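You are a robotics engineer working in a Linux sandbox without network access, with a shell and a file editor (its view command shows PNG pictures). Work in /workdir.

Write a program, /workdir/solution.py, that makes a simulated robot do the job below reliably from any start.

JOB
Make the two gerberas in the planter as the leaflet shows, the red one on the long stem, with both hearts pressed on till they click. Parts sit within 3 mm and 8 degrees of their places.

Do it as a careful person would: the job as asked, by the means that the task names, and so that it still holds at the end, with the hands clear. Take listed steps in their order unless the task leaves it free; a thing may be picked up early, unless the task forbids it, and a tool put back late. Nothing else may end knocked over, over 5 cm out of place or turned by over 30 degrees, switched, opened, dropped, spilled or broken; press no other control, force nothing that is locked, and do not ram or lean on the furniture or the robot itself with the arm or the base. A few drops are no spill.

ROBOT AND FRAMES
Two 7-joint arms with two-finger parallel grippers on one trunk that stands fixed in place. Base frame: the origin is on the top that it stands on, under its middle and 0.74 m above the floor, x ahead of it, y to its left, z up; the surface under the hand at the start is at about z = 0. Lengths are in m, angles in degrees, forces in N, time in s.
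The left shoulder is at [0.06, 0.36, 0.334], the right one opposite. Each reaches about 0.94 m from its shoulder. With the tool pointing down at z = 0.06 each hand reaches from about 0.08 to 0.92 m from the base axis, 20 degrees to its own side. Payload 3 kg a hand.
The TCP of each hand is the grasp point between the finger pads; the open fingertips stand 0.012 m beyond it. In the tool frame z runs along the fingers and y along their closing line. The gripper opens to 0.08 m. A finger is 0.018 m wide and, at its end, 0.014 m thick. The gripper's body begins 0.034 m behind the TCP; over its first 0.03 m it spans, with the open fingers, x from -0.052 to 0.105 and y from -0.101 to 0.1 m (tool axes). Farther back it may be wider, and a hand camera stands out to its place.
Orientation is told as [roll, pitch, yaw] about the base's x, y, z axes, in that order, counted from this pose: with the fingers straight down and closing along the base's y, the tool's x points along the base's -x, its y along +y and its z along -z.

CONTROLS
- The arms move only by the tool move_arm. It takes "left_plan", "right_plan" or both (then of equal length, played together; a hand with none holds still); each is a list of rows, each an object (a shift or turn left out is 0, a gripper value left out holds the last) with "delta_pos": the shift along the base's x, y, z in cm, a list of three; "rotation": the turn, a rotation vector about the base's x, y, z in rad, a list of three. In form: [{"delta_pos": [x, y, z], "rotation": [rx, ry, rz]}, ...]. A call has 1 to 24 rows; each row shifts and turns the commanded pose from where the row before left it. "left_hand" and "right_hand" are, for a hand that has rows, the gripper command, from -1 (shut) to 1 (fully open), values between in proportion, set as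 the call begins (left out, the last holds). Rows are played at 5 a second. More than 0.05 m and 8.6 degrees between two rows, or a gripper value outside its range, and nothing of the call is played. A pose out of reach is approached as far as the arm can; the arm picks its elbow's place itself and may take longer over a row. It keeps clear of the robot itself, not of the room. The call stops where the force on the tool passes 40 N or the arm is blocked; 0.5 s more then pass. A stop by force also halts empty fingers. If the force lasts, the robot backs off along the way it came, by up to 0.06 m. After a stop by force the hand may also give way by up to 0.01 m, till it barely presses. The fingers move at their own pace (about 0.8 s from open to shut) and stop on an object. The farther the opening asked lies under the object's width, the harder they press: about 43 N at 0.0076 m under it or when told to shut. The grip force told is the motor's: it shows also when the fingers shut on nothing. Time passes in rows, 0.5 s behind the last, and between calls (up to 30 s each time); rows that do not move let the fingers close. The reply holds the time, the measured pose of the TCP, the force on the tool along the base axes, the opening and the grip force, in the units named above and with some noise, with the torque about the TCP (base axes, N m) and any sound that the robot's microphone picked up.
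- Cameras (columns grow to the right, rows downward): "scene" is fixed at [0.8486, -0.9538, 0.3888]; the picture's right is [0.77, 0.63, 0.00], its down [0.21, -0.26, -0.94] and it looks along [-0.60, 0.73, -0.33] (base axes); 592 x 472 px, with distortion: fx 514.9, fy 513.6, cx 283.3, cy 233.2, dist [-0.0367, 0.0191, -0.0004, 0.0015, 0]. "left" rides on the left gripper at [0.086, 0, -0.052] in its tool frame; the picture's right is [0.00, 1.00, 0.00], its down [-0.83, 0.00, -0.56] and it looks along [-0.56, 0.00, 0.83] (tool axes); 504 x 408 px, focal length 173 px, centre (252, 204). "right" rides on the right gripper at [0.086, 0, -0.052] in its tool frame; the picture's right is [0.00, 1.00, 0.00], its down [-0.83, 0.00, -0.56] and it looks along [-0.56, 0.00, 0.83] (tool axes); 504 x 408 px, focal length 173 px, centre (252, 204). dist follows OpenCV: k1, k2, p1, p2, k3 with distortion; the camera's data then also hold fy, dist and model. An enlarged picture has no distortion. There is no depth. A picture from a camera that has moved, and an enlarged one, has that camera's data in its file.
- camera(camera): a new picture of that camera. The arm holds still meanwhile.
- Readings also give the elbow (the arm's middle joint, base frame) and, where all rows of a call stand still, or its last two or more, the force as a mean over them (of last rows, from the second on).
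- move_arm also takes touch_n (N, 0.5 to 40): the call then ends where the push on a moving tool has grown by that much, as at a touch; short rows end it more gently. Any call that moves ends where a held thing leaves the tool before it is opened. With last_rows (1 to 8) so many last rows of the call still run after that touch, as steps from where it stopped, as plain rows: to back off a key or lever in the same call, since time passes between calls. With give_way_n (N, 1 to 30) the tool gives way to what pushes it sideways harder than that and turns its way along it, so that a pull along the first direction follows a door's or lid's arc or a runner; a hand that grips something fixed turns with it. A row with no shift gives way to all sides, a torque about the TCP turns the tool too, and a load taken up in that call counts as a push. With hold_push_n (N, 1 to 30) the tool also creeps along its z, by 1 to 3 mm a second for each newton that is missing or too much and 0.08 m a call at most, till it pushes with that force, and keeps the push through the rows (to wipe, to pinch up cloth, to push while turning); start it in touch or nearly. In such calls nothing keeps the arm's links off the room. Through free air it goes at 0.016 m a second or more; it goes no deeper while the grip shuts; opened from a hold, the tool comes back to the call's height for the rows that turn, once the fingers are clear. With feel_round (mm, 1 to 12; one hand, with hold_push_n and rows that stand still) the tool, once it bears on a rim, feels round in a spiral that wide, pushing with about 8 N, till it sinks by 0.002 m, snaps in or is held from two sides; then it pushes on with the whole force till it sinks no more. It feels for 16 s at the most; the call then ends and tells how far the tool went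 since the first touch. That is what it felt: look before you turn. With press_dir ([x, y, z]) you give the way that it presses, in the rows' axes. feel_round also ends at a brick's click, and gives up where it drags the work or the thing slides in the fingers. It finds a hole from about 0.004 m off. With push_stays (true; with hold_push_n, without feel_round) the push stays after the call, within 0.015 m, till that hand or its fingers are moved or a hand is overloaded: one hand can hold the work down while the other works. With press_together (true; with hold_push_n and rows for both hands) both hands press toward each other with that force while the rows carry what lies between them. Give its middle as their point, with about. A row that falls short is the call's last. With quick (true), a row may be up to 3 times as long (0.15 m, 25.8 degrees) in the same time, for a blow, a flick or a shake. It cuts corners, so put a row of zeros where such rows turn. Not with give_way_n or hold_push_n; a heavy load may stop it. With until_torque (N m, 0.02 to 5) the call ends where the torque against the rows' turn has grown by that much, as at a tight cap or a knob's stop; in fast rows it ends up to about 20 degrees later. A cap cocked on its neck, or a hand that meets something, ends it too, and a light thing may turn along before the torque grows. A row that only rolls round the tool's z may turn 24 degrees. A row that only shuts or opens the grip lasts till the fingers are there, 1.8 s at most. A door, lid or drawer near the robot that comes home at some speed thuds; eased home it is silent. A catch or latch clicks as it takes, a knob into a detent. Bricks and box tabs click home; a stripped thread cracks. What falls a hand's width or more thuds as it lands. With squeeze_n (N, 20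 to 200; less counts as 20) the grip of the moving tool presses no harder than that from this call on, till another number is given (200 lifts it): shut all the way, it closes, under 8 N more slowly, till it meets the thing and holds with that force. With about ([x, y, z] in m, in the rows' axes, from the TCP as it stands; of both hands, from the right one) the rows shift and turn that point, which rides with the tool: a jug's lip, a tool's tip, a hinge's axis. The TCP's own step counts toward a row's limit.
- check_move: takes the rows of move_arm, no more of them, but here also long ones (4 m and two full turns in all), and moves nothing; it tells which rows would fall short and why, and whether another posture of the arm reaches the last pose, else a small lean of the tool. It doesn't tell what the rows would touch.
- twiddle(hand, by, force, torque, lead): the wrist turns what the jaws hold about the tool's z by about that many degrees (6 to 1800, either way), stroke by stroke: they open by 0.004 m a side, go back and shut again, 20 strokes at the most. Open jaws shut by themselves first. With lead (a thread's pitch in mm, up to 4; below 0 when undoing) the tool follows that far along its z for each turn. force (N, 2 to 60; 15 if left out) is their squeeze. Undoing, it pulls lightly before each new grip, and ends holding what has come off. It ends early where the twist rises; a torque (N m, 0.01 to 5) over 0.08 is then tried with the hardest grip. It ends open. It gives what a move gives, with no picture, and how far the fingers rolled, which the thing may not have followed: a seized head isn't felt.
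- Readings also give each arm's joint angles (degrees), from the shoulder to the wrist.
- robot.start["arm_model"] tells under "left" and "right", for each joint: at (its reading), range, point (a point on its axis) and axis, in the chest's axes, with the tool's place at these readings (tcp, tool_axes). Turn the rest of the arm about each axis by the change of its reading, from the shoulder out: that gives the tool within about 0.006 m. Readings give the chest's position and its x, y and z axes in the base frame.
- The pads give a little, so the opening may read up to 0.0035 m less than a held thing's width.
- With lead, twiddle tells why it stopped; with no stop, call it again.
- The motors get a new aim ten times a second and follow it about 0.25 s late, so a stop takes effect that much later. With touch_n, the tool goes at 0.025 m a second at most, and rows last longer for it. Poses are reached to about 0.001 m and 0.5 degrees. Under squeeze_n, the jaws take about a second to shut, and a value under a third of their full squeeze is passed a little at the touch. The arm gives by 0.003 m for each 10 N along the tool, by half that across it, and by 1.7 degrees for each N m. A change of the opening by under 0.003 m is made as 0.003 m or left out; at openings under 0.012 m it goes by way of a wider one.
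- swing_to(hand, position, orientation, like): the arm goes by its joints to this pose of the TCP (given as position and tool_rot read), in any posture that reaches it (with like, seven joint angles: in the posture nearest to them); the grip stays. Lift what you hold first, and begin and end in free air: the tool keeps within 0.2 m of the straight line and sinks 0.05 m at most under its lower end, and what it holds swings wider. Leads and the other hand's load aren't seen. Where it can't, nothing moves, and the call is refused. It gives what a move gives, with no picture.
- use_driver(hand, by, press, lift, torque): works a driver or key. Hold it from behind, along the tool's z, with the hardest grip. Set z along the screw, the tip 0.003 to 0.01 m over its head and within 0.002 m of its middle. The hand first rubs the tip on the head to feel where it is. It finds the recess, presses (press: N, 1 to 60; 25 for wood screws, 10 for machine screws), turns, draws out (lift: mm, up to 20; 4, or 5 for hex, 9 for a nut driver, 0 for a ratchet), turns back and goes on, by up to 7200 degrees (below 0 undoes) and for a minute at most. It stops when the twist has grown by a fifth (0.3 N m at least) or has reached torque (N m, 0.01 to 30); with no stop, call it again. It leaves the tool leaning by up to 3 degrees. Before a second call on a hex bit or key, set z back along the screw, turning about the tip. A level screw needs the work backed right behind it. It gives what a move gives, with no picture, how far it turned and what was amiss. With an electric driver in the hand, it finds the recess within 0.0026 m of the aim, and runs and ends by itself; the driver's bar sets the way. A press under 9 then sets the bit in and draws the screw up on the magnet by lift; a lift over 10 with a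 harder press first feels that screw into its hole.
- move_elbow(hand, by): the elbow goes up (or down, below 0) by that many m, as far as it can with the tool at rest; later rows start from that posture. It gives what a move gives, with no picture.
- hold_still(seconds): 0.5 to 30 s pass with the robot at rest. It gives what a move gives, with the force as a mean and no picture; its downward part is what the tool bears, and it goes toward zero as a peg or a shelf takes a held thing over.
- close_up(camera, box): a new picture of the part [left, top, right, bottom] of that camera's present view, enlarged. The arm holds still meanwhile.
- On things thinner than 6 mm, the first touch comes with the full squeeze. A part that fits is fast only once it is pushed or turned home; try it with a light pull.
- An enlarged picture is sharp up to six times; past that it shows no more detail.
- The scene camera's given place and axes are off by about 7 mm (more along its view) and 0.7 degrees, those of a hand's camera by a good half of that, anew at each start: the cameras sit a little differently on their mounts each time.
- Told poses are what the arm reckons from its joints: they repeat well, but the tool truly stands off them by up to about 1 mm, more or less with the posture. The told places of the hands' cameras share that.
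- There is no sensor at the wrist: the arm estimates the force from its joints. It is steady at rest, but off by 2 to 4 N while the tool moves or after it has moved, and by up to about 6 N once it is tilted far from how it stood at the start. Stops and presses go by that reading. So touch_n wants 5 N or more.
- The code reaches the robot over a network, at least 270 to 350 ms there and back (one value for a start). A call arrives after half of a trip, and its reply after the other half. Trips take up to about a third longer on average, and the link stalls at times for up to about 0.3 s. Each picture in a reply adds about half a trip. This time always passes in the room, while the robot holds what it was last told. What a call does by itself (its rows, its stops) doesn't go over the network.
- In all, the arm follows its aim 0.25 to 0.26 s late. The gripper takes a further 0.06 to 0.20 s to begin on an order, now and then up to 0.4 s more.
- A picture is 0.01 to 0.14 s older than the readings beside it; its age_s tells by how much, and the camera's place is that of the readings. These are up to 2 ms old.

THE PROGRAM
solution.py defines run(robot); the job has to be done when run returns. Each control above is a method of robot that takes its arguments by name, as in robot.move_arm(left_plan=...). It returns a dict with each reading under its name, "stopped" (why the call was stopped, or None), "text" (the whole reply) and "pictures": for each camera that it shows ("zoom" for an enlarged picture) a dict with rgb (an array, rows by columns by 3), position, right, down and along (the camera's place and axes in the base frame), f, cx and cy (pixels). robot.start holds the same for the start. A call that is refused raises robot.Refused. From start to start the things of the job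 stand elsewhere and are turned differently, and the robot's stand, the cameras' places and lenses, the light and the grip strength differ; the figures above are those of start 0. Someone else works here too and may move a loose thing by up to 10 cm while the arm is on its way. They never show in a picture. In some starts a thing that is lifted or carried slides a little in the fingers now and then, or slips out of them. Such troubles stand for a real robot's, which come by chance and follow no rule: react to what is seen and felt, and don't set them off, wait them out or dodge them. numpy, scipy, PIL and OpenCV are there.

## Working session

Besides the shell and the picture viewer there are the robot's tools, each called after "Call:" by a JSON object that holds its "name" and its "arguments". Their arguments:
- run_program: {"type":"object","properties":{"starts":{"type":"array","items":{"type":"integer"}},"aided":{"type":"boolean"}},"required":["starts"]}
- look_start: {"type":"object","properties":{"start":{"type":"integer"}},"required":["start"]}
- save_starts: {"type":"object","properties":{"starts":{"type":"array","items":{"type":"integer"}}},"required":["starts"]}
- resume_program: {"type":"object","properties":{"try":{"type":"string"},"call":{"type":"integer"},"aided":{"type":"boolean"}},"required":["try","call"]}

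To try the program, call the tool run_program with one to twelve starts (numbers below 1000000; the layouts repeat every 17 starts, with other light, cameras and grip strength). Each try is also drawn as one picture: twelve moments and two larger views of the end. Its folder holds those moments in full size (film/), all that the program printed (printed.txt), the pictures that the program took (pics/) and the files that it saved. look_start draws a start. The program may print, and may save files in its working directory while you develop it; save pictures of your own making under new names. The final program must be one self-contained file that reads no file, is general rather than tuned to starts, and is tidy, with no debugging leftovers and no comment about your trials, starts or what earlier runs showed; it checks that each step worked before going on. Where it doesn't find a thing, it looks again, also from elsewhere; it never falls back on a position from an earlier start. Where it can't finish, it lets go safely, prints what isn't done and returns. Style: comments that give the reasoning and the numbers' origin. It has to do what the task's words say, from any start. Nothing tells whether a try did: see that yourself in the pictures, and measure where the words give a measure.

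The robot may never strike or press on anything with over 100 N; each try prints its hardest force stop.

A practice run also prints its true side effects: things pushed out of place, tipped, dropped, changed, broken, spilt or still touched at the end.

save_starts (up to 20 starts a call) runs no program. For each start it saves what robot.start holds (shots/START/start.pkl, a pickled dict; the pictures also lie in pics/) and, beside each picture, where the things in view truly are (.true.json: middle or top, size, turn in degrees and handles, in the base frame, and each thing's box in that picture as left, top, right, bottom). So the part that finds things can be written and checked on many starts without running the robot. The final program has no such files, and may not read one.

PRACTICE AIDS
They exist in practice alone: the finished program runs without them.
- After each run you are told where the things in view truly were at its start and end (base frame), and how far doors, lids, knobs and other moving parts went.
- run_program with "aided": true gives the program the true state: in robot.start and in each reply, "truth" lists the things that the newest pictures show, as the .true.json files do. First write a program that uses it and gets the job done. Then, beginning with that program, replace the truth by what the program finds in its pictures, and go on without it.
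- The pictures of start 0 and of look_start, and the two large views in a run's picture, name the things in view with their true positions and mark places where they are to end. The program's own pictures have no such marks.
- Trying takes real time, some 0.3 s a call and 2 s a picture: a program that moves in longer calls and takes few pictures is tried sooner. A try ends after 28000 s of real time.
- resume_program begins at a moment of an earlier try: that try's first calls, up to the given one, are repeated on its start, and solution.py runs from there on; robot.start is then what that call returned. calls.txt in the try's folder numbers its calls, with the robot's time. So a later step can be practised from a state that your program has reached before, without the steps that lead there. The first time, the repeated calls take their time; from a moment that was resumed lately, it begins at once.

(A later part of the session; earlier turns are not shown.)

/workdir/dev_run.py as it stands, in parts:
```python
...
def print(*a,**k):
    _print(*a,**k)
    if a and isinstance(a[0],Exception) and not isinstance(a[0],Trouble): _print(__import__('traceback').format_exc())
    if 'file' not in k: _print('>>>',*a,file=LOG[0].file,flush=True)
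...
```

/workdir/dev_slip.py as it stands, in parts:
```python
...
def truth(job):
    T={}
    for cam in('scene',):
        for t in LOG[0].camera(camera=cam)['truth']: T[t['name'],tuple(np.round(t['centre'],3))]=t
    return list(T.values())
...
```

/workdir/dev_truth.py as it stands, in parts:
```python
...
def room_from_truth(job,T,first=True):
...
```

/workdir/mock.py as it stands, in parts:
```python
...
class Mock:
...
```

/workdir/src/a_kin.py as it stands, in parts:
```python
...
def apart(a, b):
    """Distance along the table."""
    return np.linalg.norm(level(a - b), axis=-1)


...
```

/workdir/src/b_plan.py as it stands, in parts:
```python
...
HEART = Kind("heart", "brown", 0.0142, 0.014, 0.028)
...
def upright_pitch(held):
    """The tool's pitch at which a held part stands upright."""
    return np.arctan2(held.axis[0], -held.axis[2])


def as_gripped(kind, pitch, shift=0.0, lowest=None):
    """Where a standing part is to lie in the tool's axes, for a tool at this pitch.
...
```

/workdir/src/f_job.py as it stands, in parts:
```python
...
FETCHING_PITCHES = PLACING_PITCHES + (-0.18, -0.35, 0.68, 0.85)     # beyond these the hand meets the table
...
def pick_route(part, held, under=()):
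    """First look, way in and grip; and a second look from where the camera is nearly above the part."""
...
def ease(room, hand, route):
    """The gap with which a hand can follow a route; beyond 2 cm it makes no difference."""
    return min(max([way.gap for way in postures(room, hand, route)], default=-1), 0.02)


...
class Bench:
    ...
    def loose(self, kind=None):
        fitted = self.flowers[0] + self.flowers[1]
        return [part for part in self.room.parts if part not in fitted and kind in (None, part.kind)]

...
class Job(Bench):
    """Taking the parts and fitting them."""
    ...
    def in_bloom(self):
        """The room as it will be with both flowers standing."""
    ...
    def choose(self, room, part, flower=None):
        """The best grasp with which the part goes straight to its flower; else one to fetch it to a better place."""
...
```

Call:
{"name": "run_program", "arguments": {"starts": [148,149,150,151,152,154,155,157,158,159]}}

```text
start 148: the program ran to its end; ended at 826 s after 534 calls; force stops 0; side effects: none; picture: runs/038_start148/film.png
truly, at the start (base frame, m): stick planter middle [0.257, 0.232, 0.026], turned -7.0 degrees; long green stem middle [0.475, 0.077, 0.083], turned -61.0 degrees; green sepal ring middle [0.66, 0.385, 0.006], turned -51.0 degrees; large red petal ring middle [0.432, 0.302, 0.006], turned -59.0 degrees; small red petal ring middle [0.068, -0.095, 0.006], turned -115.0 degrees; short green stem middle [0.388, 0.028, 0.066], turned -61.0 degrees; green sepal ring middle [0.084, 0.144, 0.006], turned -155.0 degrees; large yellow petal ring middle [0.273, -0.023, 0.006], turned -122.0 degrees; small yellow petal ring middle [0.571, 0.267, 0.006], turned -120.0 degrees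; brown flower heart middle [0.493, 0.187, 0.007], turned -145.0 degrees; brown flower heart middle [0.139, 0.083, 0.007], turned -12.0 degrees; leaflet middle [0.597, -0.041, 0.133], turned -133.0 degrees; stem block middle [0.432, 0.053, 0.015], turned -151.0 degrees
truly, at the end (base frame, m): stick planter middle [0.257, 0.232, 0.026], turned -7.0 degrees; long green stem middle [0.2, 0.239, 0.103], turned 145.0 degrees; green sepal ring middle [0.2, 0.239, 0.151], turned -116.0 degrees; large red petal ring middle [0.199, 0.239, 0.162], turned -44.0 degrees; small red petal ring middle [0.2, 0.239, 0.173], turned 107.0 degrees; short green stem middle [0.314, 0.226, 0.086], turned -46.0 degrees; large yellow petal ring middle [0.314, 0.226, 0.127], turned -143.0 degrees; small yellow petal ring middle [0.314, 0.226, 0.138], turned 76.0 degrees; brown flower heart middle [0.2, 0.239, 0.186], turned -179.0 degrees; brown flower heart middle [0.314, 0.226, 0.151], turned -63.0 degrees
the small yellow ring has slipped out of the fingers
the left arm would meet the robot itself
the small red ring has slipped out of the fingers
the left arm's swing was stopped: stopped (left hand): the held thing left the tool; the commanded pose is now the measured one
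Both gerberas are made.

start 149: the program ran to its end; ended at 584 s after 403 calls; force stops 0; side effects: none; picture: runs/038_start149/film.png
truly, at the start (base frame, m): stick planter middle [0.316, -0.238, 0.026], turned 93.0 degrees; long green stem middle [0.382, -0.064, 0.083], turned 45.0 degrees; green sepal ring middle [0.154, 0.183, 0.006], turned -92.0 degrees; large red petal ring middle [0.214, 0.014, 0.006], turned -130.0 degrees; small red petal ring middle [0.659, -0.291, 0.006], turned -69.0 degrees; short green stem middle [0.454, -0.134, 0.066], turned 45.0 degrees; green sepal ring middle [0.556, -0.428, 0.006], turned 85.0 degrees; large yellow petal ring middle [0.562, -0.207, 0.006], turned 43.0 degrees; small yellow petal ring middle [0.107, -0.188, 0.006], turned 68.0 degrees; brown flower heart middle [0.423, -0.416, 0.007], turned 99.0 degrees; leaflet middle [0.61, 0.043, 0.133], turned -46.0 degrees; stem block middle [0.418, -0.099, 0.015], turned -45.0 degrees
truly, at the end (base frame, m): stick planter middle [0.316, -0.238, 0.026], turned 93.0 degrees; green sepal ring middle [0.318, -0.297, 0.116], turned -107.0 degrees; large red petal ring middle [0.313, -0.181, 0.162], turned -125.0 degrees; small red petal ring middle [0.313, -0.18, 0.173], turned -13.0 degrees; short green stem middle [0.318, -0.297, 0.086], turned 26.0 degrees; green sepal ring middle [0.313, -0.18, 0.151], turned 100.0 degrees; large yellow petal ring middle [0.318, -0.297, 0.127], turned -8.0 degrees; small yellow petal ring middle [0.318, -0.297, 0.138], turned 78.0 degrees; brown flower heart middle [0.313, -0.18, 0.186], turned 128.0 degrees; brown flower heart middle [0.318, -0.297, 0.151], turned 154.0 degrees
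Both gerberas are made.

start 150: the program ran to its end; ended at 702 s after 452 calls; force stops 0; side effects: none; picture: runs/038_start150/film.png
truly, at the start (base frame, m): stick planter middle [0.244, -0.203, 0.026], turned 37.0 degrees; long green stem middle [0.391, -0.02, 0.083], turned 29.0 degrees; green sepal ring middle [0.171, -0.039, 0.006], turned -104.0 degrees; large red petal ring middle [0.307, 0.05, 0.006], turned 143.0 degrees; small red petal ring middle [0.706, -0.363, 0.006], turned 23.0 degrees; short green stem middle [0.439, -0.108, 0.066], turned 29.0 degrees; green sepal ring middle [0.386, -0.402, 0.006], turned 109.0 degrees; large yellow petal ring middle [0.541, -0.319, 0.006], turned 16.0 degrees; small yellow petal ring middle [0.297, 0.208, 0.006], turned 47.0 degrees; brown flower heart middle [0.169, 0.103, 0.007], turned 119.0 degrees; brown flower heart middle [0.552, -0.443, 0.007], turned -90.0 degrees; leaflet middle [0.568, 0.06, 0.133], turned -41.0 degrees; stem block middle [0.415, -0.064, 0.015], turned -61.0 degrees
truly, at the end (base frame, m): stick planter middle [0.244, -0.203, 0.026], turned 37.0 degrees; long green stem middle [0.291, -0.168, 0.103], turned 17.0 degrees; green sepal ring middle [0.198, -0.237, 0.116], turned -4.0 degrees; large red petal ring middle [0.291, -0.167, 0.162], turned 131.0 degrees; small red petal ring middle [0.291, -0.167, 0.173], turned 65.0 degrees; short green stem middle [0.198, -0.238, 0.086], turned 129.0 degrees; green sepal ring middle [0.291, -0.168, 0.151], turned -98.0 degrees; large yellow petal ring middle [0.198, -0.237, 0.127], turned -88.0 degrees; small yellow petal ring middle [0.198, -0.237, 0.138], turned -114.0 degrees; brown flower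 heart middle [0.198, -0.237, 0.151], turned 149.0 degrees; brown flower heart middle [0.292, -0.167, 0.186], turned -66.0 degrees
the sepal ring is not where it was
Both gerberas are made.

start 151: the program ran to its end; ended at 684 s after 437 calls; force stops 0; side effects: none; picture: runs/038_start151/film.png
truly, at the start (base frame, m): stick planter middle [0.237, -0.229, 0.026], turned 56.0 degrees; long green stem middle [0.382, -0.03, 0.083], turned 22.0 degrees; green sepal ring middle [0.104, -0.133, 0.006], turned -164.0 degrees; large red petal ring middle [0.228, 0.045, 0.006], turned -57.0 degrees; small red petal ring middle [0.411, -0.342, 0.006], turned -141.0 degrees; short green stem middle [0.419, -0.123, 0.066], turned 22.0 degrees; green sepal ring middle [0.408, -0.481, 0.006], turned 47.0 degrees; large yellow petal ring middle [0.564, -0.205, 0.006], turned -101.0 degrees; small yellow petal ring middle [0.093, 0.103, 0.006], turned -38.0 degrees; brown flower heart middle [0.156, -0.009, 0.007], turned -106.0 degrees; brown flower heart middle [0.536, -0.528, 0.007], turned 20.0 degrees; leaflet middle [0.598, 0.021, 0.133], turned -44.0 degrees; stem block middle [0.4, -0.077, 0.015], turned -68.0 degrees; pen pot middle [0.981, -0.288, 0.049], turned -31.0 degrees
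truly, at the end (base frame, m): stick planter middle [0.237, -0.229, 0.026], turned 56.0 degrees; long green stem middle [0.269, -0.182, 0.103], turned 3.0 degrees; green sepal ring middle [0.204, -0.277, 0.116], turned -69.0 degrees; large red petal ring middle [0.27, -0.182, 0.162], turned -57.0 degrees; small red petal ring middle [0.27, -0.182, 0.173], turned -146.0 degrees; short green stem middle [0.204, -0.277, 0.086], turned -73.0 degrees; green sepal ring middle [0.27, -0.181, 0.151], turned 109.0 degrees; large yellow petal ring middle [0.204, -0.277, 0.127], turned 149.0 degrees; small yellow petal ring middle [0.204, -0.277, 0.138], turned 137.0 degrees; brown flower heart middle [0.204, -0.277, 0.151], turned -66.0 degrees; brown flower heart middle [0.27, -0.182, 0.186], turned 81.0 degrees
the short stem stopped 10 mm short of its seat
Both gerberas are made.

start 152: the program ran to its end; ended at 732 s after 440 calls; force stops 0; side effects: none; picture: runs/038_start152/film.png
truly, at the start (base frame, m): stick planter middle [0.281, 0.282, 0.026], turned 141.0 degrees; long green stem middle [0.398, 0.118, 0.083], turned -45.0 degrees; green sepal ring middle [0.166, 0.209, 0.006], turned 74.0 degrees; large red petal ring middle [0.379, 0.356, 0.006], turned 54.0 degrees; small red petal ring middle [0.201, -0.199, 0.006], turned -91.0 degrees; short green stem middle [0.327, 0.047, 0.066], turned -45.0 degrees; green sepal ring middle [0.06, 0.149, 0.006], turned -134.0 degrees; large yellow petal ring middle [0.17, 0.037, 0.006], turned 44.0 degrees; small yellow petal ring middle [0.54, 0.311, 0.006], turned 87.0 degrees; brown flower heart middle [0.447, 0.251, 0.007], turned -11.0 degrees; brown flower heart middle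 [0.091, -0.064, 0.007], turned 136.0 degrees; leaflet middle [0.59, 0.002, 0.133], turned -141.0 degrees; stem block middle [0.362, 0.083, 0.015], turned -135.0 degrees
truly, at the end (base frame, m): stick planter middle [0.281, 0.282, 0.026], turned 141.0 degrees; long green stem middle [0.236, 0.319, 0.103], turned 38.0 degrees; green sepal ring middle [0.326, 0.245, 0.116], turned 95.0 degrees; large red petal ring middle [0.236, 0.319, 0.162], turned -9.0 degrees; small red petal ring middle [0.236, 0.319, 0.173], turned 15.0 degrees; short green stem middle [0.326, 0.245, 0.086], turned -19.0 degrees; green sepal ring middle [0.236, 0.319, 0.151], turned -29.0 degrees; large yellow petal ring middle [0.326, 0.245, 0.127], turned 89.0 degrees; small yellow petal ring middle [0.326, 0.246, 0.138], turned -54.0 degrees; brown flower heart middle [0.326, 0.245, 0.151], turned 49.0 degrees; brown flower heart middle [0.236, 0.319, 0.186], turned 147.0 degrees
Both gerberas are made.

start 154: the program ran to its end; ended at 630 s after 401 calls; force stops 0; side effects: none; picture: runs/038_start154/film.png
truly, at the start (base frame, m): stick planter middle [0.274, -0.184, 0.026], turned 42.0 degrees; long green stem middle [0.368, -0.049, 0.083], turned 45.0 degrees; green sepal ring middle [0.059, -0.176, 0.006], turned -52.0 degrees; large red petal ring middle [0.204, -0.013, 0.006], turned -97.0 degrees; small red petal ring middle [0.525, -0.165, 0.006], turned -43.0 degrees; short green stem middle [0.438, -0.12, 0.066], turned 45.0 degrees; green sepal ring middle [0.316, -0.346, 0.006], turned 84.0 degrees; large yellow petal ring middle [0.508, -0.299, 0.006], turned 127.0 degrees; small yellow petal ring middle [0.199, 0.157, 0.006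], turned -64.0 degrees; brown flower heart middle [0.09, -0.057, 0.007], turned -49.0 degrees; brown flower heart middle [0.411, -0.374, 0.007], turned -77.0 degrees; leaflet middle [0.628, -0.032, 0.133], turned -41.0 degrees; stem block middle [0.403, -0.085, 0.015], turned -45.0 degrees
truly, at the end (base frame, m): stick planter middle [0.274, -0.184, 0.026], turned 42.0 degrees; long green stem middle [0.317, -0.145, 0.103], turned 33.0 degrees; green sepal ring middle [0.23, -0.223, 0.116], turned 75.0 degrees; large red petal ring middle [0.317, -0.145, 0.162], turned -86.0 degrees; small red petal ring middle [0.317, -0.145, 0.173], turned -63.0 degrees; short green stem middle [0.23, -0.223, 0.086], turned 20.0 degrees; green sepal ring middle [0.317, -0.145, 0.151], turned 101.0 degrees; large yellow petal ring middle [0.23, -0.223, 0.127], turned -43.0 degrees; small yellow petal ring middle [0.23, -0.223, 0.138], turned 31.0 degrees; brown flower heart middle [0.317, -0.145, 0.186], turned 136.0 degrees; brown flower heart middle [0.23, -0.223, 0.151], turned 123.0 degrees
Both gerberas are made.

start 155: the program ran to its end; ended at 691 s after 430 calls; force stops 0; side effects: none; picture: runs/038_start155/film.png
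truly, at the start (base frame, m): stick planter middle [0.337, 0.206, 0.026], turned -145.0 degrees; long green stem middle [0.409, 0.134, 0.083], turned -45.0 degrees; green sepal ring middle [0.48, 0.381, 0.006], turned -70.0 degrees; large red petal ring middle [0.185, 0.287, 0.006], turned 88.0 degrees; small red petal ring middle [0.313, -0.168, 0.006], turned -173.0 degrees; short green stem middle [0.338, 0.063, 0.066], turned -45.0 degrees; green sepal ring middle [0.175, 0.116, 0.006], turned 123.0 degrees; large yellow petal ring middle [0.277, -0.021, 0.006], turned -144.0 degrees; small yellow petal ring middle [0.589, 0.248, 0.006], turned 134.0 degrees; brown flower heart middle [0.443, 0.073, 0.007], turned 144.0 degrees; brown flower heart middle [0.105, 0.062, 0.007], turned 60.0 degrees; leaflet middle [0.582, -0.028, 0.133], turned -135.0 degrees; stem block middle [0.373, 0.099, 0.015], turned -135.0 degrees
truly, at the end (base frame, m): stick planter middle [0.337, 0.206, 0.026], turned -145.0 degrees; long green stem middle [0.384, 0.239, 0.103], turned -40.0 degrees; green sepal ring middle [0.384, 0.24, 0.151], turned -80.0 degrees; large red petal ring middle [0.384, 0.239, 0.162], turned -176.0 degrees; small red petal ring middle [0.384, 0.24, 0.173], turned -128.0 degrees; short green stem middle [0.289, 0.172, 0.086], turned -20.0 degrees; large yellow petal ring middle [0.289, 0.172, 0.127], turned -169.0 degrees; small yellow petal ring middle [0.289, 0.172, 0.138], turned 150.0 degrees; brown flower heart middle [0.289, 0.172, 0.151], turned -175.0 degrees; brown flower heart middle [0.384, 0.24, 0.186], turned 51.0 degrees
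the small yellow ring is not where it was
Both gerberas are made.

start 157: the program ran to its end; ended at 652 s after 415 calls; force stops 0; side effects: none; picture: runs/038_start157/film.png
truly, at the start (base frame, m): stick planter middle [0.273, 0.178, 0.026], turned -128.0 degrees; long green stem middle [0.433, 0.125, 0.083], turned -46.0 degrees; green sepal ring middle [0.343, 0.392, 0.006], turned -34.0 degrees; large red petal ring middle [0.532, 0.303, 0.006], turned -162.0 degrees; small red petal ring middle [0.202, -0.219, 0.006], turned -152.0 degrees; short green stem middle [0.36, 0.056, 0.066], turned -46.0 degrees; green sepal ring middle [0.127, 0.067, 0.006], turned -36.0 degrees; large yellow petal ring middle [0.285, -0.032, 0.006], turned -46.0 degrees; small yellow petal ring middle [0.652, 0.422, 0.006], turned -52.0 degrees; brown flower heart middle [0.404, 0.257, 0.007], turned -96.0 degrees; brown flower heart middle [0.152, 0.208, 0.007], turned -57.0 degrees; leaflet middle [0.586, 0.01, 0.133], turned -131.0 degrees; stem block middle [0.397, 0.091, 0.015], turned -136.0 degrees
truly, at the end (base frame, m): stick planter middle [0.273, 0.178, 0.026], turned -128.0 degrees; long green stem middle [0.308, 0.223, 0.103], turned -30.0 degrees; green sepal ring middle [0.237, 0.132, 0.116], turned -145.0 degrees; large red petal ring middle [0.309, 0.222, 0.162], turned 178.0 degrees; small red petal ring middle [0.308, 0.223, 0.173], turned 78.0 degrees; short green stem middle [0.237, 0.132, 0.086], turned -31.0 degrees; green sepal ring middle [0.308, 0.223, 0.151], turned -46.0 degrees; large yellow petal ring middle [0.236, 0.132, 0.127], turned -119.0 degrees; small yellow petal ring middle [0.236, 0.132, 0.138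], turned -26.0 degrees; brown flower heart middle [0.308, 0.222, 0.186], turned -96.0 degrees; brown flower heart middle [0.237, 0.132, 0.151], turned -26.0 degrees
Both gerberas are made.

start 158: the program ran to its end; ended at 1015 s after 589 calls; force stops 0; side effects: none; picture: runs/038_start158/film.png
truly, at the start (base frame, m): stick planter middle [0.238, -0.271, 0.026], turned 91.0 degrees; long green stem middle [0.349, -0.09, 0.083], turned 23.0 degrees; green sepal ring middle [0.063, -0.226, 0.006], turned -173.0 degrees; large red petal ring middle [0.225, -0.024, 0.006], turned 129.0 degrees; small red petal ring middle [0.489, -0.402, 0.006], turned -55.0 degrees; short green stem middle [0.388, -0.182, 0.066], turned 23.0 degrees; green sepal ring middle [0.344, -0.386, 0.006], turned 138.0 degrees; large yellow petal ring middle [0.61, -0.256, 0.006], turned -123.0 degrees; small yellow petal ring middle [0.29, 0.22, 0.006], turned -169.0 degrees; brown flower heart middle [0.085, 0.016, 0.007], turned -164.0 degrees; brown flower heart middle [0.477, -0.206, 0.007], turned 111.0 degrees; leaflet middle [0.596, 0.008, 0.133], turned -45.0 degrees; stem block middle [0.368, -0.136, 0.015], turned -67.0 degrees
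truly, at the end (base frame, m): stick planter middle [0.238, -0.271, 0.026], turned 91.0 degrees; long green stem middle [0.237, -0.213, 0.103], turned -65.0 degrees; green sepal ring middle [0.237, -0.213, 0.151], turned -142.0 degrees; large red petal ring middle [0.237, -0.213, 0.162], turned 113.0 degrees; small red petal ring middle [0.237, -0.213, 0.173], turned 11.0 degrees; short green stem middle [0.239, -0.329, 0.086], turned 98.0 degrees; green sepal ring middle [0.239, -0.328, 0.116], turned 73.0 degrees; large yellow petal ring middle [0.239, -0.329, 0.127], turned 123.0 degrees; small yellow petal ring middle [0.239, -0.329, 0.138], turned 51.0 degrees; brown flower heart middle [0.237, -0.213, 0.186], turned 132.0 degrees; brown flower heart middle [0.239, -0.329, 0.151], turned 56.0 degrees
the sepal ring has slipped out of the fingers
the sepal ring has slipped out of the fingers
Both gerberas are made.

start 159: the program ran to its end; ended at 752 s after 426 calls; force stops 0; side effects: none; picture: runs/038_start159/film.png
truly, at the start (base frame, m): stick planter middle [0.178, 0.099, 0.026], turned -9.0 degrees; long green stem middle [0.379, 0.311, 0.083], turned 17.0 degrees; green sepal ring middle [0.431, 0.079, 0.006], turned 108.0 degrees; large red petal ring middle [0.344, 0.482, 0.006], turned 13.0 degrees; small red petal ring middle [0.353, -0.175, 0.006], turned -68.0 degrees; short green stem middle [0.408, 0.215, 0.066], turned 17.0 degrees; green sepal ring middle [0.245, -0.044, 0.006], turned -161.0 degrees; large yellow petal ring middle [0.405, -0.017, 0.006], turned -175.0 degrees; small yellow petal ring middle [0.272, 0.214, 0.006], turned 127.0 degrees; brown flower heart middle [0.119, 0.228, 0.007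], turned -49.0 degrees; brown flower heart middle [0.199, -0.25, 0.007], turned 85.0 degrees; leaflet middle [0.664, 0.119, 0.133], turned -91.0 degrees; stem block middle [0.393, 0.263, 0.015], turned -73.0 degrees; pen pot middle [0.69, -0.398, 0.049], turned -76.0 degrees
truly, at the end (base frame, m): stick planter middle [0.178, 0.099, 0.026], turned -9.0 degrees; green sepal ring middle [0.121, 0.108, 0.151], turned 153.0 degrees; large red petal ring middle [0.121, 0.108, 0.162], turned -87.0 degrees; small red petal ring middle [0.121, 0.108, 0.173], turned -123.0 degrees; large yellow petal ring middle [0.235, 0.091, 0.127], turned -141.0 degrees; small yellow petal ring middle [0.236, 0.091, 0.138], turned 132.0 degrees; brown flower heart middle [0.119, 0.228, 0.007], turned -49.0 degrees; brown flower heart middle [0.235, 0.09, 0.151], turned -132.0 degrees
the large red ring is not where it was
the right hand has no room there
the right hand has no room there
the right hand has no room there
the right hand has no room there
the right hand has no room there
the right hand has no room there
the right hand has no room there
the right hand has no room there
the right hand has no room there
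the right hand has no room there
the right hand has no room there
the right hand has no room there
the heart could not be fitted
Not done: the red flower lacks its heart
```

```bash
cd /workdir && grep -n "PICK\|>>>\|READ\|REFUSED" runs/038_start159/log.txt | cut -c1-260; tail -60 runs/038_start159/log.txt | cut -c1-330
```

```text
25:READ True [('short ste', 0.407, 0.212), ('long stem', 0.378, 0.307), ('sepal rin', 0.246, -0.047), ('sepal rin', 0.431, 0.076), ('large yel', 0.404, -0.018), ('large red', 0.343, 0.475), ('small yel', 0.271, 0.21), ('small red', 0.353, -0.178), ('heart', 0.
78:READ True [('short ste', 0.408, 0.216), ('long stem', 0.379, 0.311), ('sepal rin', 0.245, -0.044), ('sepal rin', 0.431, 0.078), ('large yel', 0.405, -0.016), ('large red', 0.344, 0.481), ('small yel', 0.272, 0.214), ('small red', 0.354, -0.176), ('heart', 0
79:PICK short stem [0.408 0.216 0.131] right worth 0.020 pitch 0.00 True tilt 0
122:PICK long stem [0.379 0.311 0.166] right worth 0.020 pitch 0.00 True tilt 0
169:PICK sepal ring [ 0.245 -0.044  0.011] right worth 0.020 pitch 0.00 True tilt 0
215:PICK sepal ring [0.431 0.078 0.011] right worth 0.020 pitch 0.00 True tilt 0
257:PICK large yellow ring [ 0.405 -0.016  0.011] right worth 0.020 pitch 0.00 True tilt 0
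299:PICK large red ring [0.344 0.481 0.011] left worth 0.018 pitch 0.25 True tilt 0
313:>>> the large red ring is not where it was
333:READ True [('large red', 0.401, 0.468), ('small yel', 0.272, 0.214), ('small red', 0.354, -0.176), ('heart', 0.199, -0.251), ('heart', 0.119, 0.226)] [0.179 0.098 0.052]
342:>>> SEARCH large red ring [0.401 0.468 0.006] score 1.94 [0.401 0.469 0.006] tilt 0 pics 103
343:PICK large red ring [0.401 0.469 0.011] left worth 0.018 pitch 0.25 True tilt 0
388:PICK small yellow ring [0.272 0.214 0.011] right worth 0.019 pitch 0.00 True tilt 0
430:PICK small red ring [ 0.354 -0.176  0.011] right worth 0.020 pitch 0.00 True tilt 0
473:PICK heart [ 0.199 -0.251  0.014] left worth 0.019 pitch 0.00 True tilt 0
524:PICK heart [0.119 0.226 0.014] right worth -0.002 pitch 0.00 False tilt 0
534:>>> the right hand has no room there
535:PICK heart [0.119 0.226 0.014] right worth -1.000 pitch 0.00 True tilt 0
537:>>> the right hand has no room there
538:PICK heart [0.119 0.226 0.014] right worth -1.000 pitch 0.00 True tilt 0
540:>>> the right hand has no room there
541:PICK heart [0.119 0.226 0.014] right worth -1.000 pitch 0.00 True tilt 0
543:>>> the right hand has no room there
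544:PICK heart [0.119 0.226 0.014] right worth -1.000 pitch 0.00 True tilt 0
546:>>> the right hand has no room there
547:PICK heart [0.119 0.226 0.014] right worth -1.000 pitch 0.00 True tilt 0
549:>>> the right hand has no room there
550:PICK heart [0.119 0.226 0.014] right worth -1.000 pitch 0.00 True tilt 0
552:>>> the right hand has no room there
553:PICK heart [0.119 0.226 0.014] right worth -1.000 pitch 0.00 True tilt 0
555:>>> the right hand has no room there
556:PICK heart [0.119 0.226 0.014] right worth -1.000 pitch 0.00 True tilt 0
558:>>> the right hand has no room there
559:PICK heart [0.119 0.226 0.014] right worth -1.000 pitch 0.00 True tilt 0
561:>>> the right hand has no room there
562:PICK heart [0.119 0.226 0.014] right worth -1.000 pitch 0.00 True tilt 0
564:>>> the right hand has no room there
565:PICK heart [0.119 0.226 0.014] right worth -1.000 pitch 0.00 True tilt 0
567:>>> the right hand has no room there
568:>>> the heart could not be fitted
572:>>> Not done: the red flower lacks its heart
395 780s move_arm left go<settle<lower t=636.7 [0.2359,0.0878,0.1691] [0.0,-0.3,30.0] F[0.0,0.1,0.6] w=0.0265 q=[32,-24,31,168,21,34,73]  
396 785s move_arm left push<lower<lower t=639.0 [0.2354,0.0873,0.1594] [0.1,-0.3,30.0] F[0.1,0.8,3.1] w=0.0265 q=[31,-21,32,169,21,31,73] stopped in row 7 (left hand): the force on the tool changed by as much as was asked; the commanded pose now lies on the row's line, as far along as the tool got {'stopped in row 7 (left hand)'
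SHORT heart 1.4 calls 5 off [-0.6 -1. ]
397 790s move_arm left push<press_home<thread t=640.7 [0.2372,0.0877,0.1588] [-0.1,-0.3,30.0] F[-0.6,-0.4,11.3] w=0.0265 q=[31,-21,32,169,21,31,73]  
398 794s move_arm left push<press_home<thread t=642.1 [0.2369,0.0874,0.1576] [-0.2,-0.4,30.0] F[-1.3,-0.1,17.0] w=0.0265 q=[31,-21,32,169,21,30,73]  {'heard': 'snap'}
399 797s move_arm left go<rise<press_home t=643.3 [0.2373,0.0878,0.1577] [0.2,-0.2,30.0] F[-1.2,0.0,2.3] w=0.0265 q=[31,-21,32,169,21,31,73]  
400 799s move_arm left go<thread<place t=644.4 [0.2366,0.0883,0.1579] [0.0,-0.3,30.0] F[-0.5,-0.9,1.2] w=0.0265 q=[31,-21,32,169,21,31,73]  
401 802s move_arm left grip<let_go<place t=645.7 [0.2366,0.0883,0.1579] [0.0,-0.3,30.0] F[-0.3,-1.0,0.8] w=0.0394 q=[31,-21,32,169,21,31,73]  
402 803s move_arm left go<rise<place t=647.1 [0.2361,0.088,0.2481] [0.0,-0.3,30.0] F[0.6,1.2,0.8] w=0.0394 q=[33,-38,27,164,20,52,72]  
403 804s close_up left look_at<shows<place #134  
   sight 0.99 [0.1 0.1 0. ] shows
PICK heart [0.119 0.226 0.014] right worth -0.002 pitch 0.00 False tilt 0
404 814s move_arm right grip<pick<pick t=654.8 [0.2895,-0.0871,0.7663] [0.0,-0.1,49.9] F[-1.0,-2.5,-0.1] w=0.0796 q=[43,-9,5,58,1,131,-1]  
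405 816s swing_to left swing<follow<rest t=657.3 [0.432,0.2065,0.3943] [-2.1,3.6,43.9] F[-0.7,-0.8,0.9] w=0.0394 q=[-3,-30,20,137,15,72,54] dq=0.3  
406 818s swing_to left swing<follow<rest t=659.3 [0.4659,0.4981,0.5444] [-3.9,2.6,61.7] F[0.1,-0.1,1.3] w=0.0394 q=[-37,-23,12,111,9,92,36] dq=1.8  
407 820s swing_to left swing<follow<rest t=662.3 [0.2431,0.7267,0.6723] [-2.9,0.6,83.7] F[0.3,-0.6,0.8] w=0.0394 q=[-75,-16,7,84,5,111,18] dq=0.3  
408 821s swing_to left swing<follow<rest t=664.2 [-0.0616,0.6946,0.7668] [-0.1,-0.1,109.9] F[-0.3,-0.3,0.8] w=0.0394 q=[-106,-9,-4,58,-1,131,0] dq=4.5  
409 823s swing_to right swing<follow<travel t=666.6 [0.373,0.1559,0.5209] [0.8,-6.1,90.7] F[0.9,-1.2,0.6] w=0.0796 q=[65,6,-8,85,5,85,-34] dq=3.6  
410 825s swing_to right swing<follow<travel t=668.7 [0.3261,0.235,0.2413] [-12.2,-2.6,128.3] F[1.7,-2.4,-1.9] w=0.0796 q=[94,20,-29,112,10,38,-68] dq=0.3  
411 826s swing_to right swing<follow<travel t=671.1 [0.106,0.2102,0.1152] [0.1,0.2,140.0] F[2.3,-2.7,-0.1] w=0.0796 q=[112,26,-26,122,19,36,-67] dq=4.0  
412 827s check_move right can_go<approach<pick  {'right hand would fall short': "row 3, 4 (row 3: the arm would meet the robot's body; short by 0.01 m and 0.0 degrees; no clear posture reaches the last pose from here; it does with the tool turned by [11.0, -10.0, 0.0] degrees about the base axes)"}
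>>> the right hand has no room there
PICK heart [0.119 0.226 0.014] right worth -1.000 pitch 0.00 True tilt 0
413 838s move_arm right grip<pick<pick t=679.4 [0.1056,0.2095,0.1142] [0.0,0.2,140.0] F[1.7,-2.3,0.2] w=0.0415 q=[112,26,-26,122,19,36,-67]  
>>> the right hand has no room there
PICK heart [0.119 0.226 0.014] right worth -1.000 pitch 0.00 True tilt 0
414 846s move_arm right grip<pick<pick t=686.0 [0.106,0.2098,0.1146] [0.1,0.2,140.0] F[0.8,-2.7,0.4] w=0.0415 q=[112,26,-26,122,19,36,-67]  
>>> the right hand has no room there
PICK heart [0.119 0.226 0.014] right worth -1.000 pitch 0.00 True tilt 0
415 856s move_arm right grip<pick<pick t=692.6 [0.106,0.2098,0.1146] [0.1,0.2,140.0] F[0.8,-2.7,0.3] w=0.0415 q=[112,26,-26,122,19,36,-67]  
>>> the right hand has no room there
PICK heart [0.119 0.226 0.014] right worth -1.000 pitch 0.00 True tilt 0
416 867s move_arm right grip<pick<pick t=699.2 [0.106,0.2098,0.1146] [0.1,0.2,140.0] F[0.8,-2.7,0.3] w=0.0415 q=[112,26,-26,122,19,36,-67]  
>>> the right hand has no room there
PICK heart [0.119 0.226 0.014] right worth -1.000 pitch 0.00 True tilt 0
417 876s move_arm right grip<pick<pick t=705.7 [0.106,0.2098,0.1146] [0.1,0.2,140.0] F[0.8,-2.7,0.4] w=0.0415 q=[112,26,-26,122,19,36,-67]  
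>>> the right hand has no room there
PICK heart [0.119 0.226 0.014] right worth -1.000 pitch 0.00 True tilt 0
418 885s move_arm right grip<pick<pick t=712.2 [0.106,0.2098,0.1146] [0.1,0.2,140.0] F[0.9,-2.8,0.4] w=0.0415 q=[112,26,-26,122,19,36,-67]  
>>> the right hand has no room there
PICK heart [0.119 0.226 0.014] right worth -1.000 pitch 0.00 True tilt 0
419 894s move_arm right grip<pick<pick t=718.7 [0.106,0.2098,0.1146] [0.1,0.2,140.0] F[0.8,-2.7,0.3] w=0.0415 q=[112,26,-26,122,19,36,-67]  
>>> the right hand has no room there
PICK heart [0.119 0.226 0.014] right worth -1.000 pitch 0.00 True tilt 0
420 903s move_arm right grip<pick<pick t=725.4 [0.106,0.2098,0.1146] [0.1,0.2,140.0] F[0.9,-2.7,0.3] w=0.0415 q=[112,26,-26,122,19,36,-67]  
>>> the right hand has no room there
PICK heart [0.119 0.226 0.014] right worth -1.000 pitch 0.00 True tilt 0
421 912s move_arm right grip<pick<pick t=732.4 [0.106,0.2098,0.1146] [0.1,0.2,140.0] F[0.9,-2.7,0.3] w=0.0415 q=[112,26,-26,122,19,36,-67]  
>>> the right hand has no room there
PICK heart [0.119 0.226 0.014] right worth -1.000 pitch 0.00 True tilt 0
422 921s move_arm right grip<pick<pick t=738.9 [0.106,0.2098,0.1146] [0.1,0.2,140.0] F[0.9,-2.6,0.3] w=0.0415 q=[112,26,-26,122,19,36,-67]  
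>>> the right hand has no room there
PICK heart [0.119 0.226 0.014] right worth -1.000 pitch 0.00 True tilt 0
423 929s move_arm right grip<pick<pick t=745.3 [0.106,0.2098,0.1146] [0.1,0.2,140.0] F[0.9,-2.6,0.4] w=0.0415 q=[112,26,-26,122,19,36,-67]  
>>> the right hand has no room there
>>> the heart could not be fitted
424 931s swing_to right swing<follow<rest t=748.3 [0.1945,0.1418,0.4506] [-0.1,0.1,74.9] F[1.2,-2.4,-0.6] w=0.0415 q=[73,-8,2,110,0,78,0] dq=2.2  
425 932s swing_to right swing<follow<rest t=750.1 [0.1218,0.1117,0.6274] [0.0,-0.3,82.3] F[-0.3,-3.8,1.6] w=0.0415 q=[84,-8,-1,84,0,104,0] dq=1.1  
426 934s swing_to right swing<follow<rest t=752.0 [0.0597,-0.0038,0.767] [0.0,-0.4,90.2] F[1.2,-0.9,-1.1] w=0.0415 q=[84,-9,4,58,1,131,-1] dq=5.5  
>>> Not done: the red flower lacks its heart
```

View /workdir/runs/038_start159/film.png

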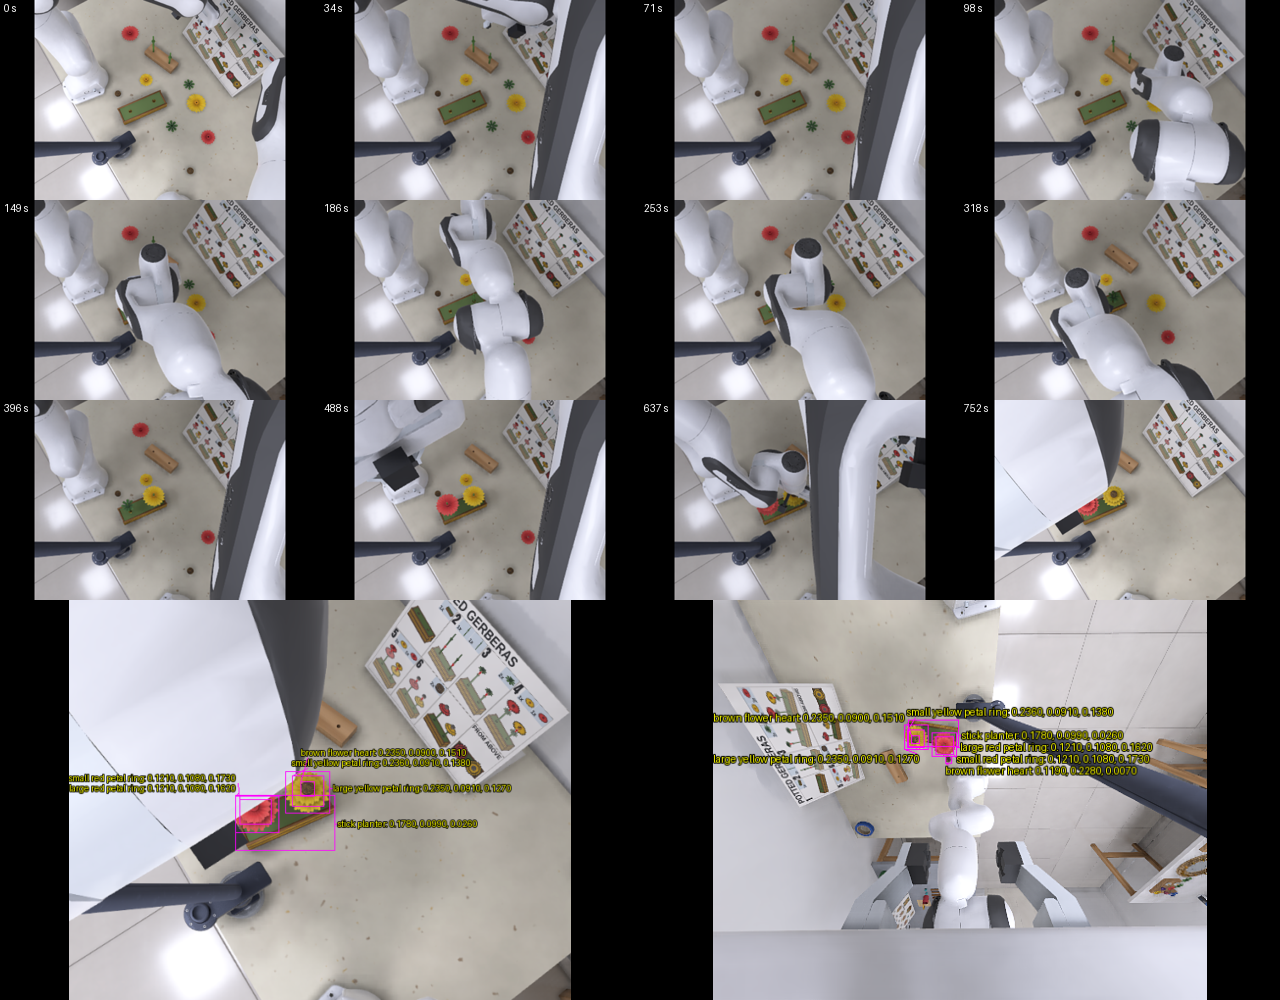

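```bash
cd /workdir && for d in runs/*_start6 runs/*_start40 runs/*_start57 runs/*_start108 runs/*_start125 runs/*_start142; do echo == $d; grep -h "PICK heart\|>>>" $d/log.txt 2>/dev/null | cut -c1-200 | head -12; done
cat > k1.py <<'EOF'
from mock import *
j=Job(Mock(6)); room_from_truth(j,truth(6))
part=min(j.loose(HEART),key=lambda p:apart(p.point,np.array([.119,.228,0])))
for p in (part.point.copy(), np.array([.119,.226,.014])):
  part.point=p
  for name,room in (('now',j.room),('bloom',j.in_bloom())):
    print(name,p.round(4))
    for shift in (0,.021,-.021):
        print(shift,[ '%s%.2f:%.0f'%(h.name[0],pitch,1000*e) for pitch in FETCHING_PITCHES for h in j.hands for e in [ease(room,h,pick_route(part,as_gripped(HEART,pitch,shift)))] if e>0])
    g=j.choose(room,part); print('choose',g.worth,g.hand.name,upright_pitch(g.held),g.held.point)
EOF
python3 k1.py
```

```text
== runs/023_start6
== runs/012_start40
== runs/027_start40
== runs/028_start40
== runs/029_start40
== runs/030_start40
== runs/032_start40
PICK heart [0.119 0.223 0.014] right worth 0.003 pitch 0.25 False tilt 0
>>> the right hand did not get there: out of reach
>>> SEARCH heart [0.12  0.228 0.007] score 2.26 [0.12  0.228 0.007] tilt 0 pics 52
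PICK heart [0.12  0.228 0.014] right worth 0.004 pitch 0.00 False tilt 0
>>> the right hand has no room there
PICK heart [0.12  0.228 0.014] right worth -0.001 pitch -0.35 False tilt 0
>>> INJECT sepal ring [0.249 0.002 0.172] from socket 0.089
>>> the sepal ring has slipped out of the fingers
>>> the sepal ring is not on its seat
>>> odd green sepal ring [0.266, 0.012, 0.006] yaw 156.0 tilt 180 [0.0, 0.011]
>>> SEARCH sepal ring [0.266 0.01  0.006] score 1.72 [0.266 0.012 0.006] tilt 180 pics 105
>>> odd green sepal ring [0.266, 0.012, 0.006] yaw 156.0 tilt 180 [0.0, 0.011]
== runs/020_start57
PICK heart [0.118 0.228 0.014] right worth 0.013 (0, -0.021, False)
>>> the right arm would meet the robot itself
>>> the right arm would meet the robot itself
>>> the right arm would meet the robot itself
>>> the right arm would meet the robot itself
>>> the right hand has no room there
PICK heart [0.118 0.228 0.014] right worth 0.010 (0.25, 0, False)
>>> the right hand has no room there
PICK heart [0.118 0.228 0.014] right worth 0.008 (0, 0, False)
>>> the right hand has no room there
PICK heart [0.118 0.228 0.014] right worth 0.008 (0.25, -0.021, False)
>>> the right hand has no room there
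== runs/025_start108
PICK heart [0.119 0.229 0.014] right worth 0.002 (0, -0.021, False)
>>> the right hand has no room there
PICK heart [0.119 0.229 0.014] right worth -0.001 (0.25, -0.021, False)
>>> the right hand has no room there
PICK heart [0.119 0.229 0.014] right worth -0.002 (-0.35, 0.021, False)
>>> the sepal ring has slipped out of the fingers
>>> the sepal ring stopped 9 mm short of its seat
>>> the sepal ring stopped 10 mm short of its seat
>>> the sepal ring stopped 10 mm short of its seat
>>> the sepal ring stopped 10 mm short of its seat
>>> the sepal ring stopped 10 mm short of its seat
>>> the sepal ring stopped 10 mm short of its seat
== runs/026_start108
PICK heart [0.119 0.227 0.014] right worth 0.004 (0.25, -0.021, False)
>>> the right hand did not get there: out of reach
PICK heart [0.118 0.228 0.014] right worth 0.001 (0, -0.021, False)
>>> the right hand has no room there
PICK heart [0.118 0.228 0.014] right worth -0.003 (-0.35, 0.021, False)
>>> the small red ring is not where it was
>>> the small red ring has slipped out of the fingers
>>> the small red ring has slipped out of the fingers
>>> the small red ring is not on its seat
PICK heart [ 0.201 -0.25   0.014] left worth 0.020 (0, 0, True)
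PICK heart [0.242 0.322 0.014] right worth 0.019 (0, 0, True)
>>> Both gerberas are made.
== runs/033_start125
PICK heart [0.117 0.227 0.014] right worth 0.005 pitch 0.25 False tilt 0
>>> the right hand did not get there: out of reach
>>> SEARCH heart [0.117 0.227 0.007] score 2.23 [0.118 0.228 0.007] tilt 0 pics 52
PICK heart [0.118 0.228 0.014] right worth 0.002 pitch 0.00 False tilt 0
>>> the right hand has no room there
PICK heart [0.118 0.228 0.014] right worth -0.002 pitch -0.35 False tilt 0
>>> the large yellow ring has slipped out of the fingers
>>> SEARCH large yellow ring [ 0.402 -0.017  0.006] score 1.98 [ 0.403 -0.017  0.006] tilt 0 pics 120
PICK heart [0.242 0.324 0.014] right worth 0.020 pitch 0.00 True tilt 0
PICK heart [ 0.198 -0.251  0.014] left worth 0.018 pitch 0.25 True tilt 0
>>> Both gerberas are made.
== runs/037_start142
PICK heart [0.117 0.228 0.014] right worth 0.003 pitch 0.00 False tilt 0
>>> the right hand has no room there
PICK heart [0.117 0.228 0.014] right worth 0.002 pitch 0.25 False tilt 0
>>> the right hand has no room there
PICK heart [0.117 0.228 0.014] right worth -0.003 pitch -0.35 False tilt 0
>>> the socket is not where it was
>>> SEARCH sepal ring [ 0.244 -0.044  0.006] score 1.79 [ 0.244 -0.045  0.006] tilt 0 pics 75
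PICK heart [ 0.198 -0.25   0.014] left worth 0.020 pitch 0.00 True tilt 0
PICK heart [0.242 0.324 0.014] right worth 0.019 pitch 0.00 True tilt 0
>>> Both gerberas are made.
now [0.119 0.228 0.014]
0 []
0.021 ['r-0.35:2']
-0.021 ['r0.00:2']
choose -0.0009170742721189718 right 0.0 [ 0.     -0.021   0.0005]
bloom [0.119 0.228 0.014]
0 []
0.021 []
-0.021 []
choose -1.0 left 0.0 [0.     0.     0.0005]
now [0.119 0.226 0.014]
0 []
0.021 []
-0.021 ['r0.00:3', 'r0.25:2']
choose -0.00036491489698437657 right 0.0 [ 0.     -0.021   0.0005]
bloom [0.119 0.226 0.014]
0 []
0.021 []
-0.021 []
choose -1.0 left 0.0 [0.     0.     0.0005]
```

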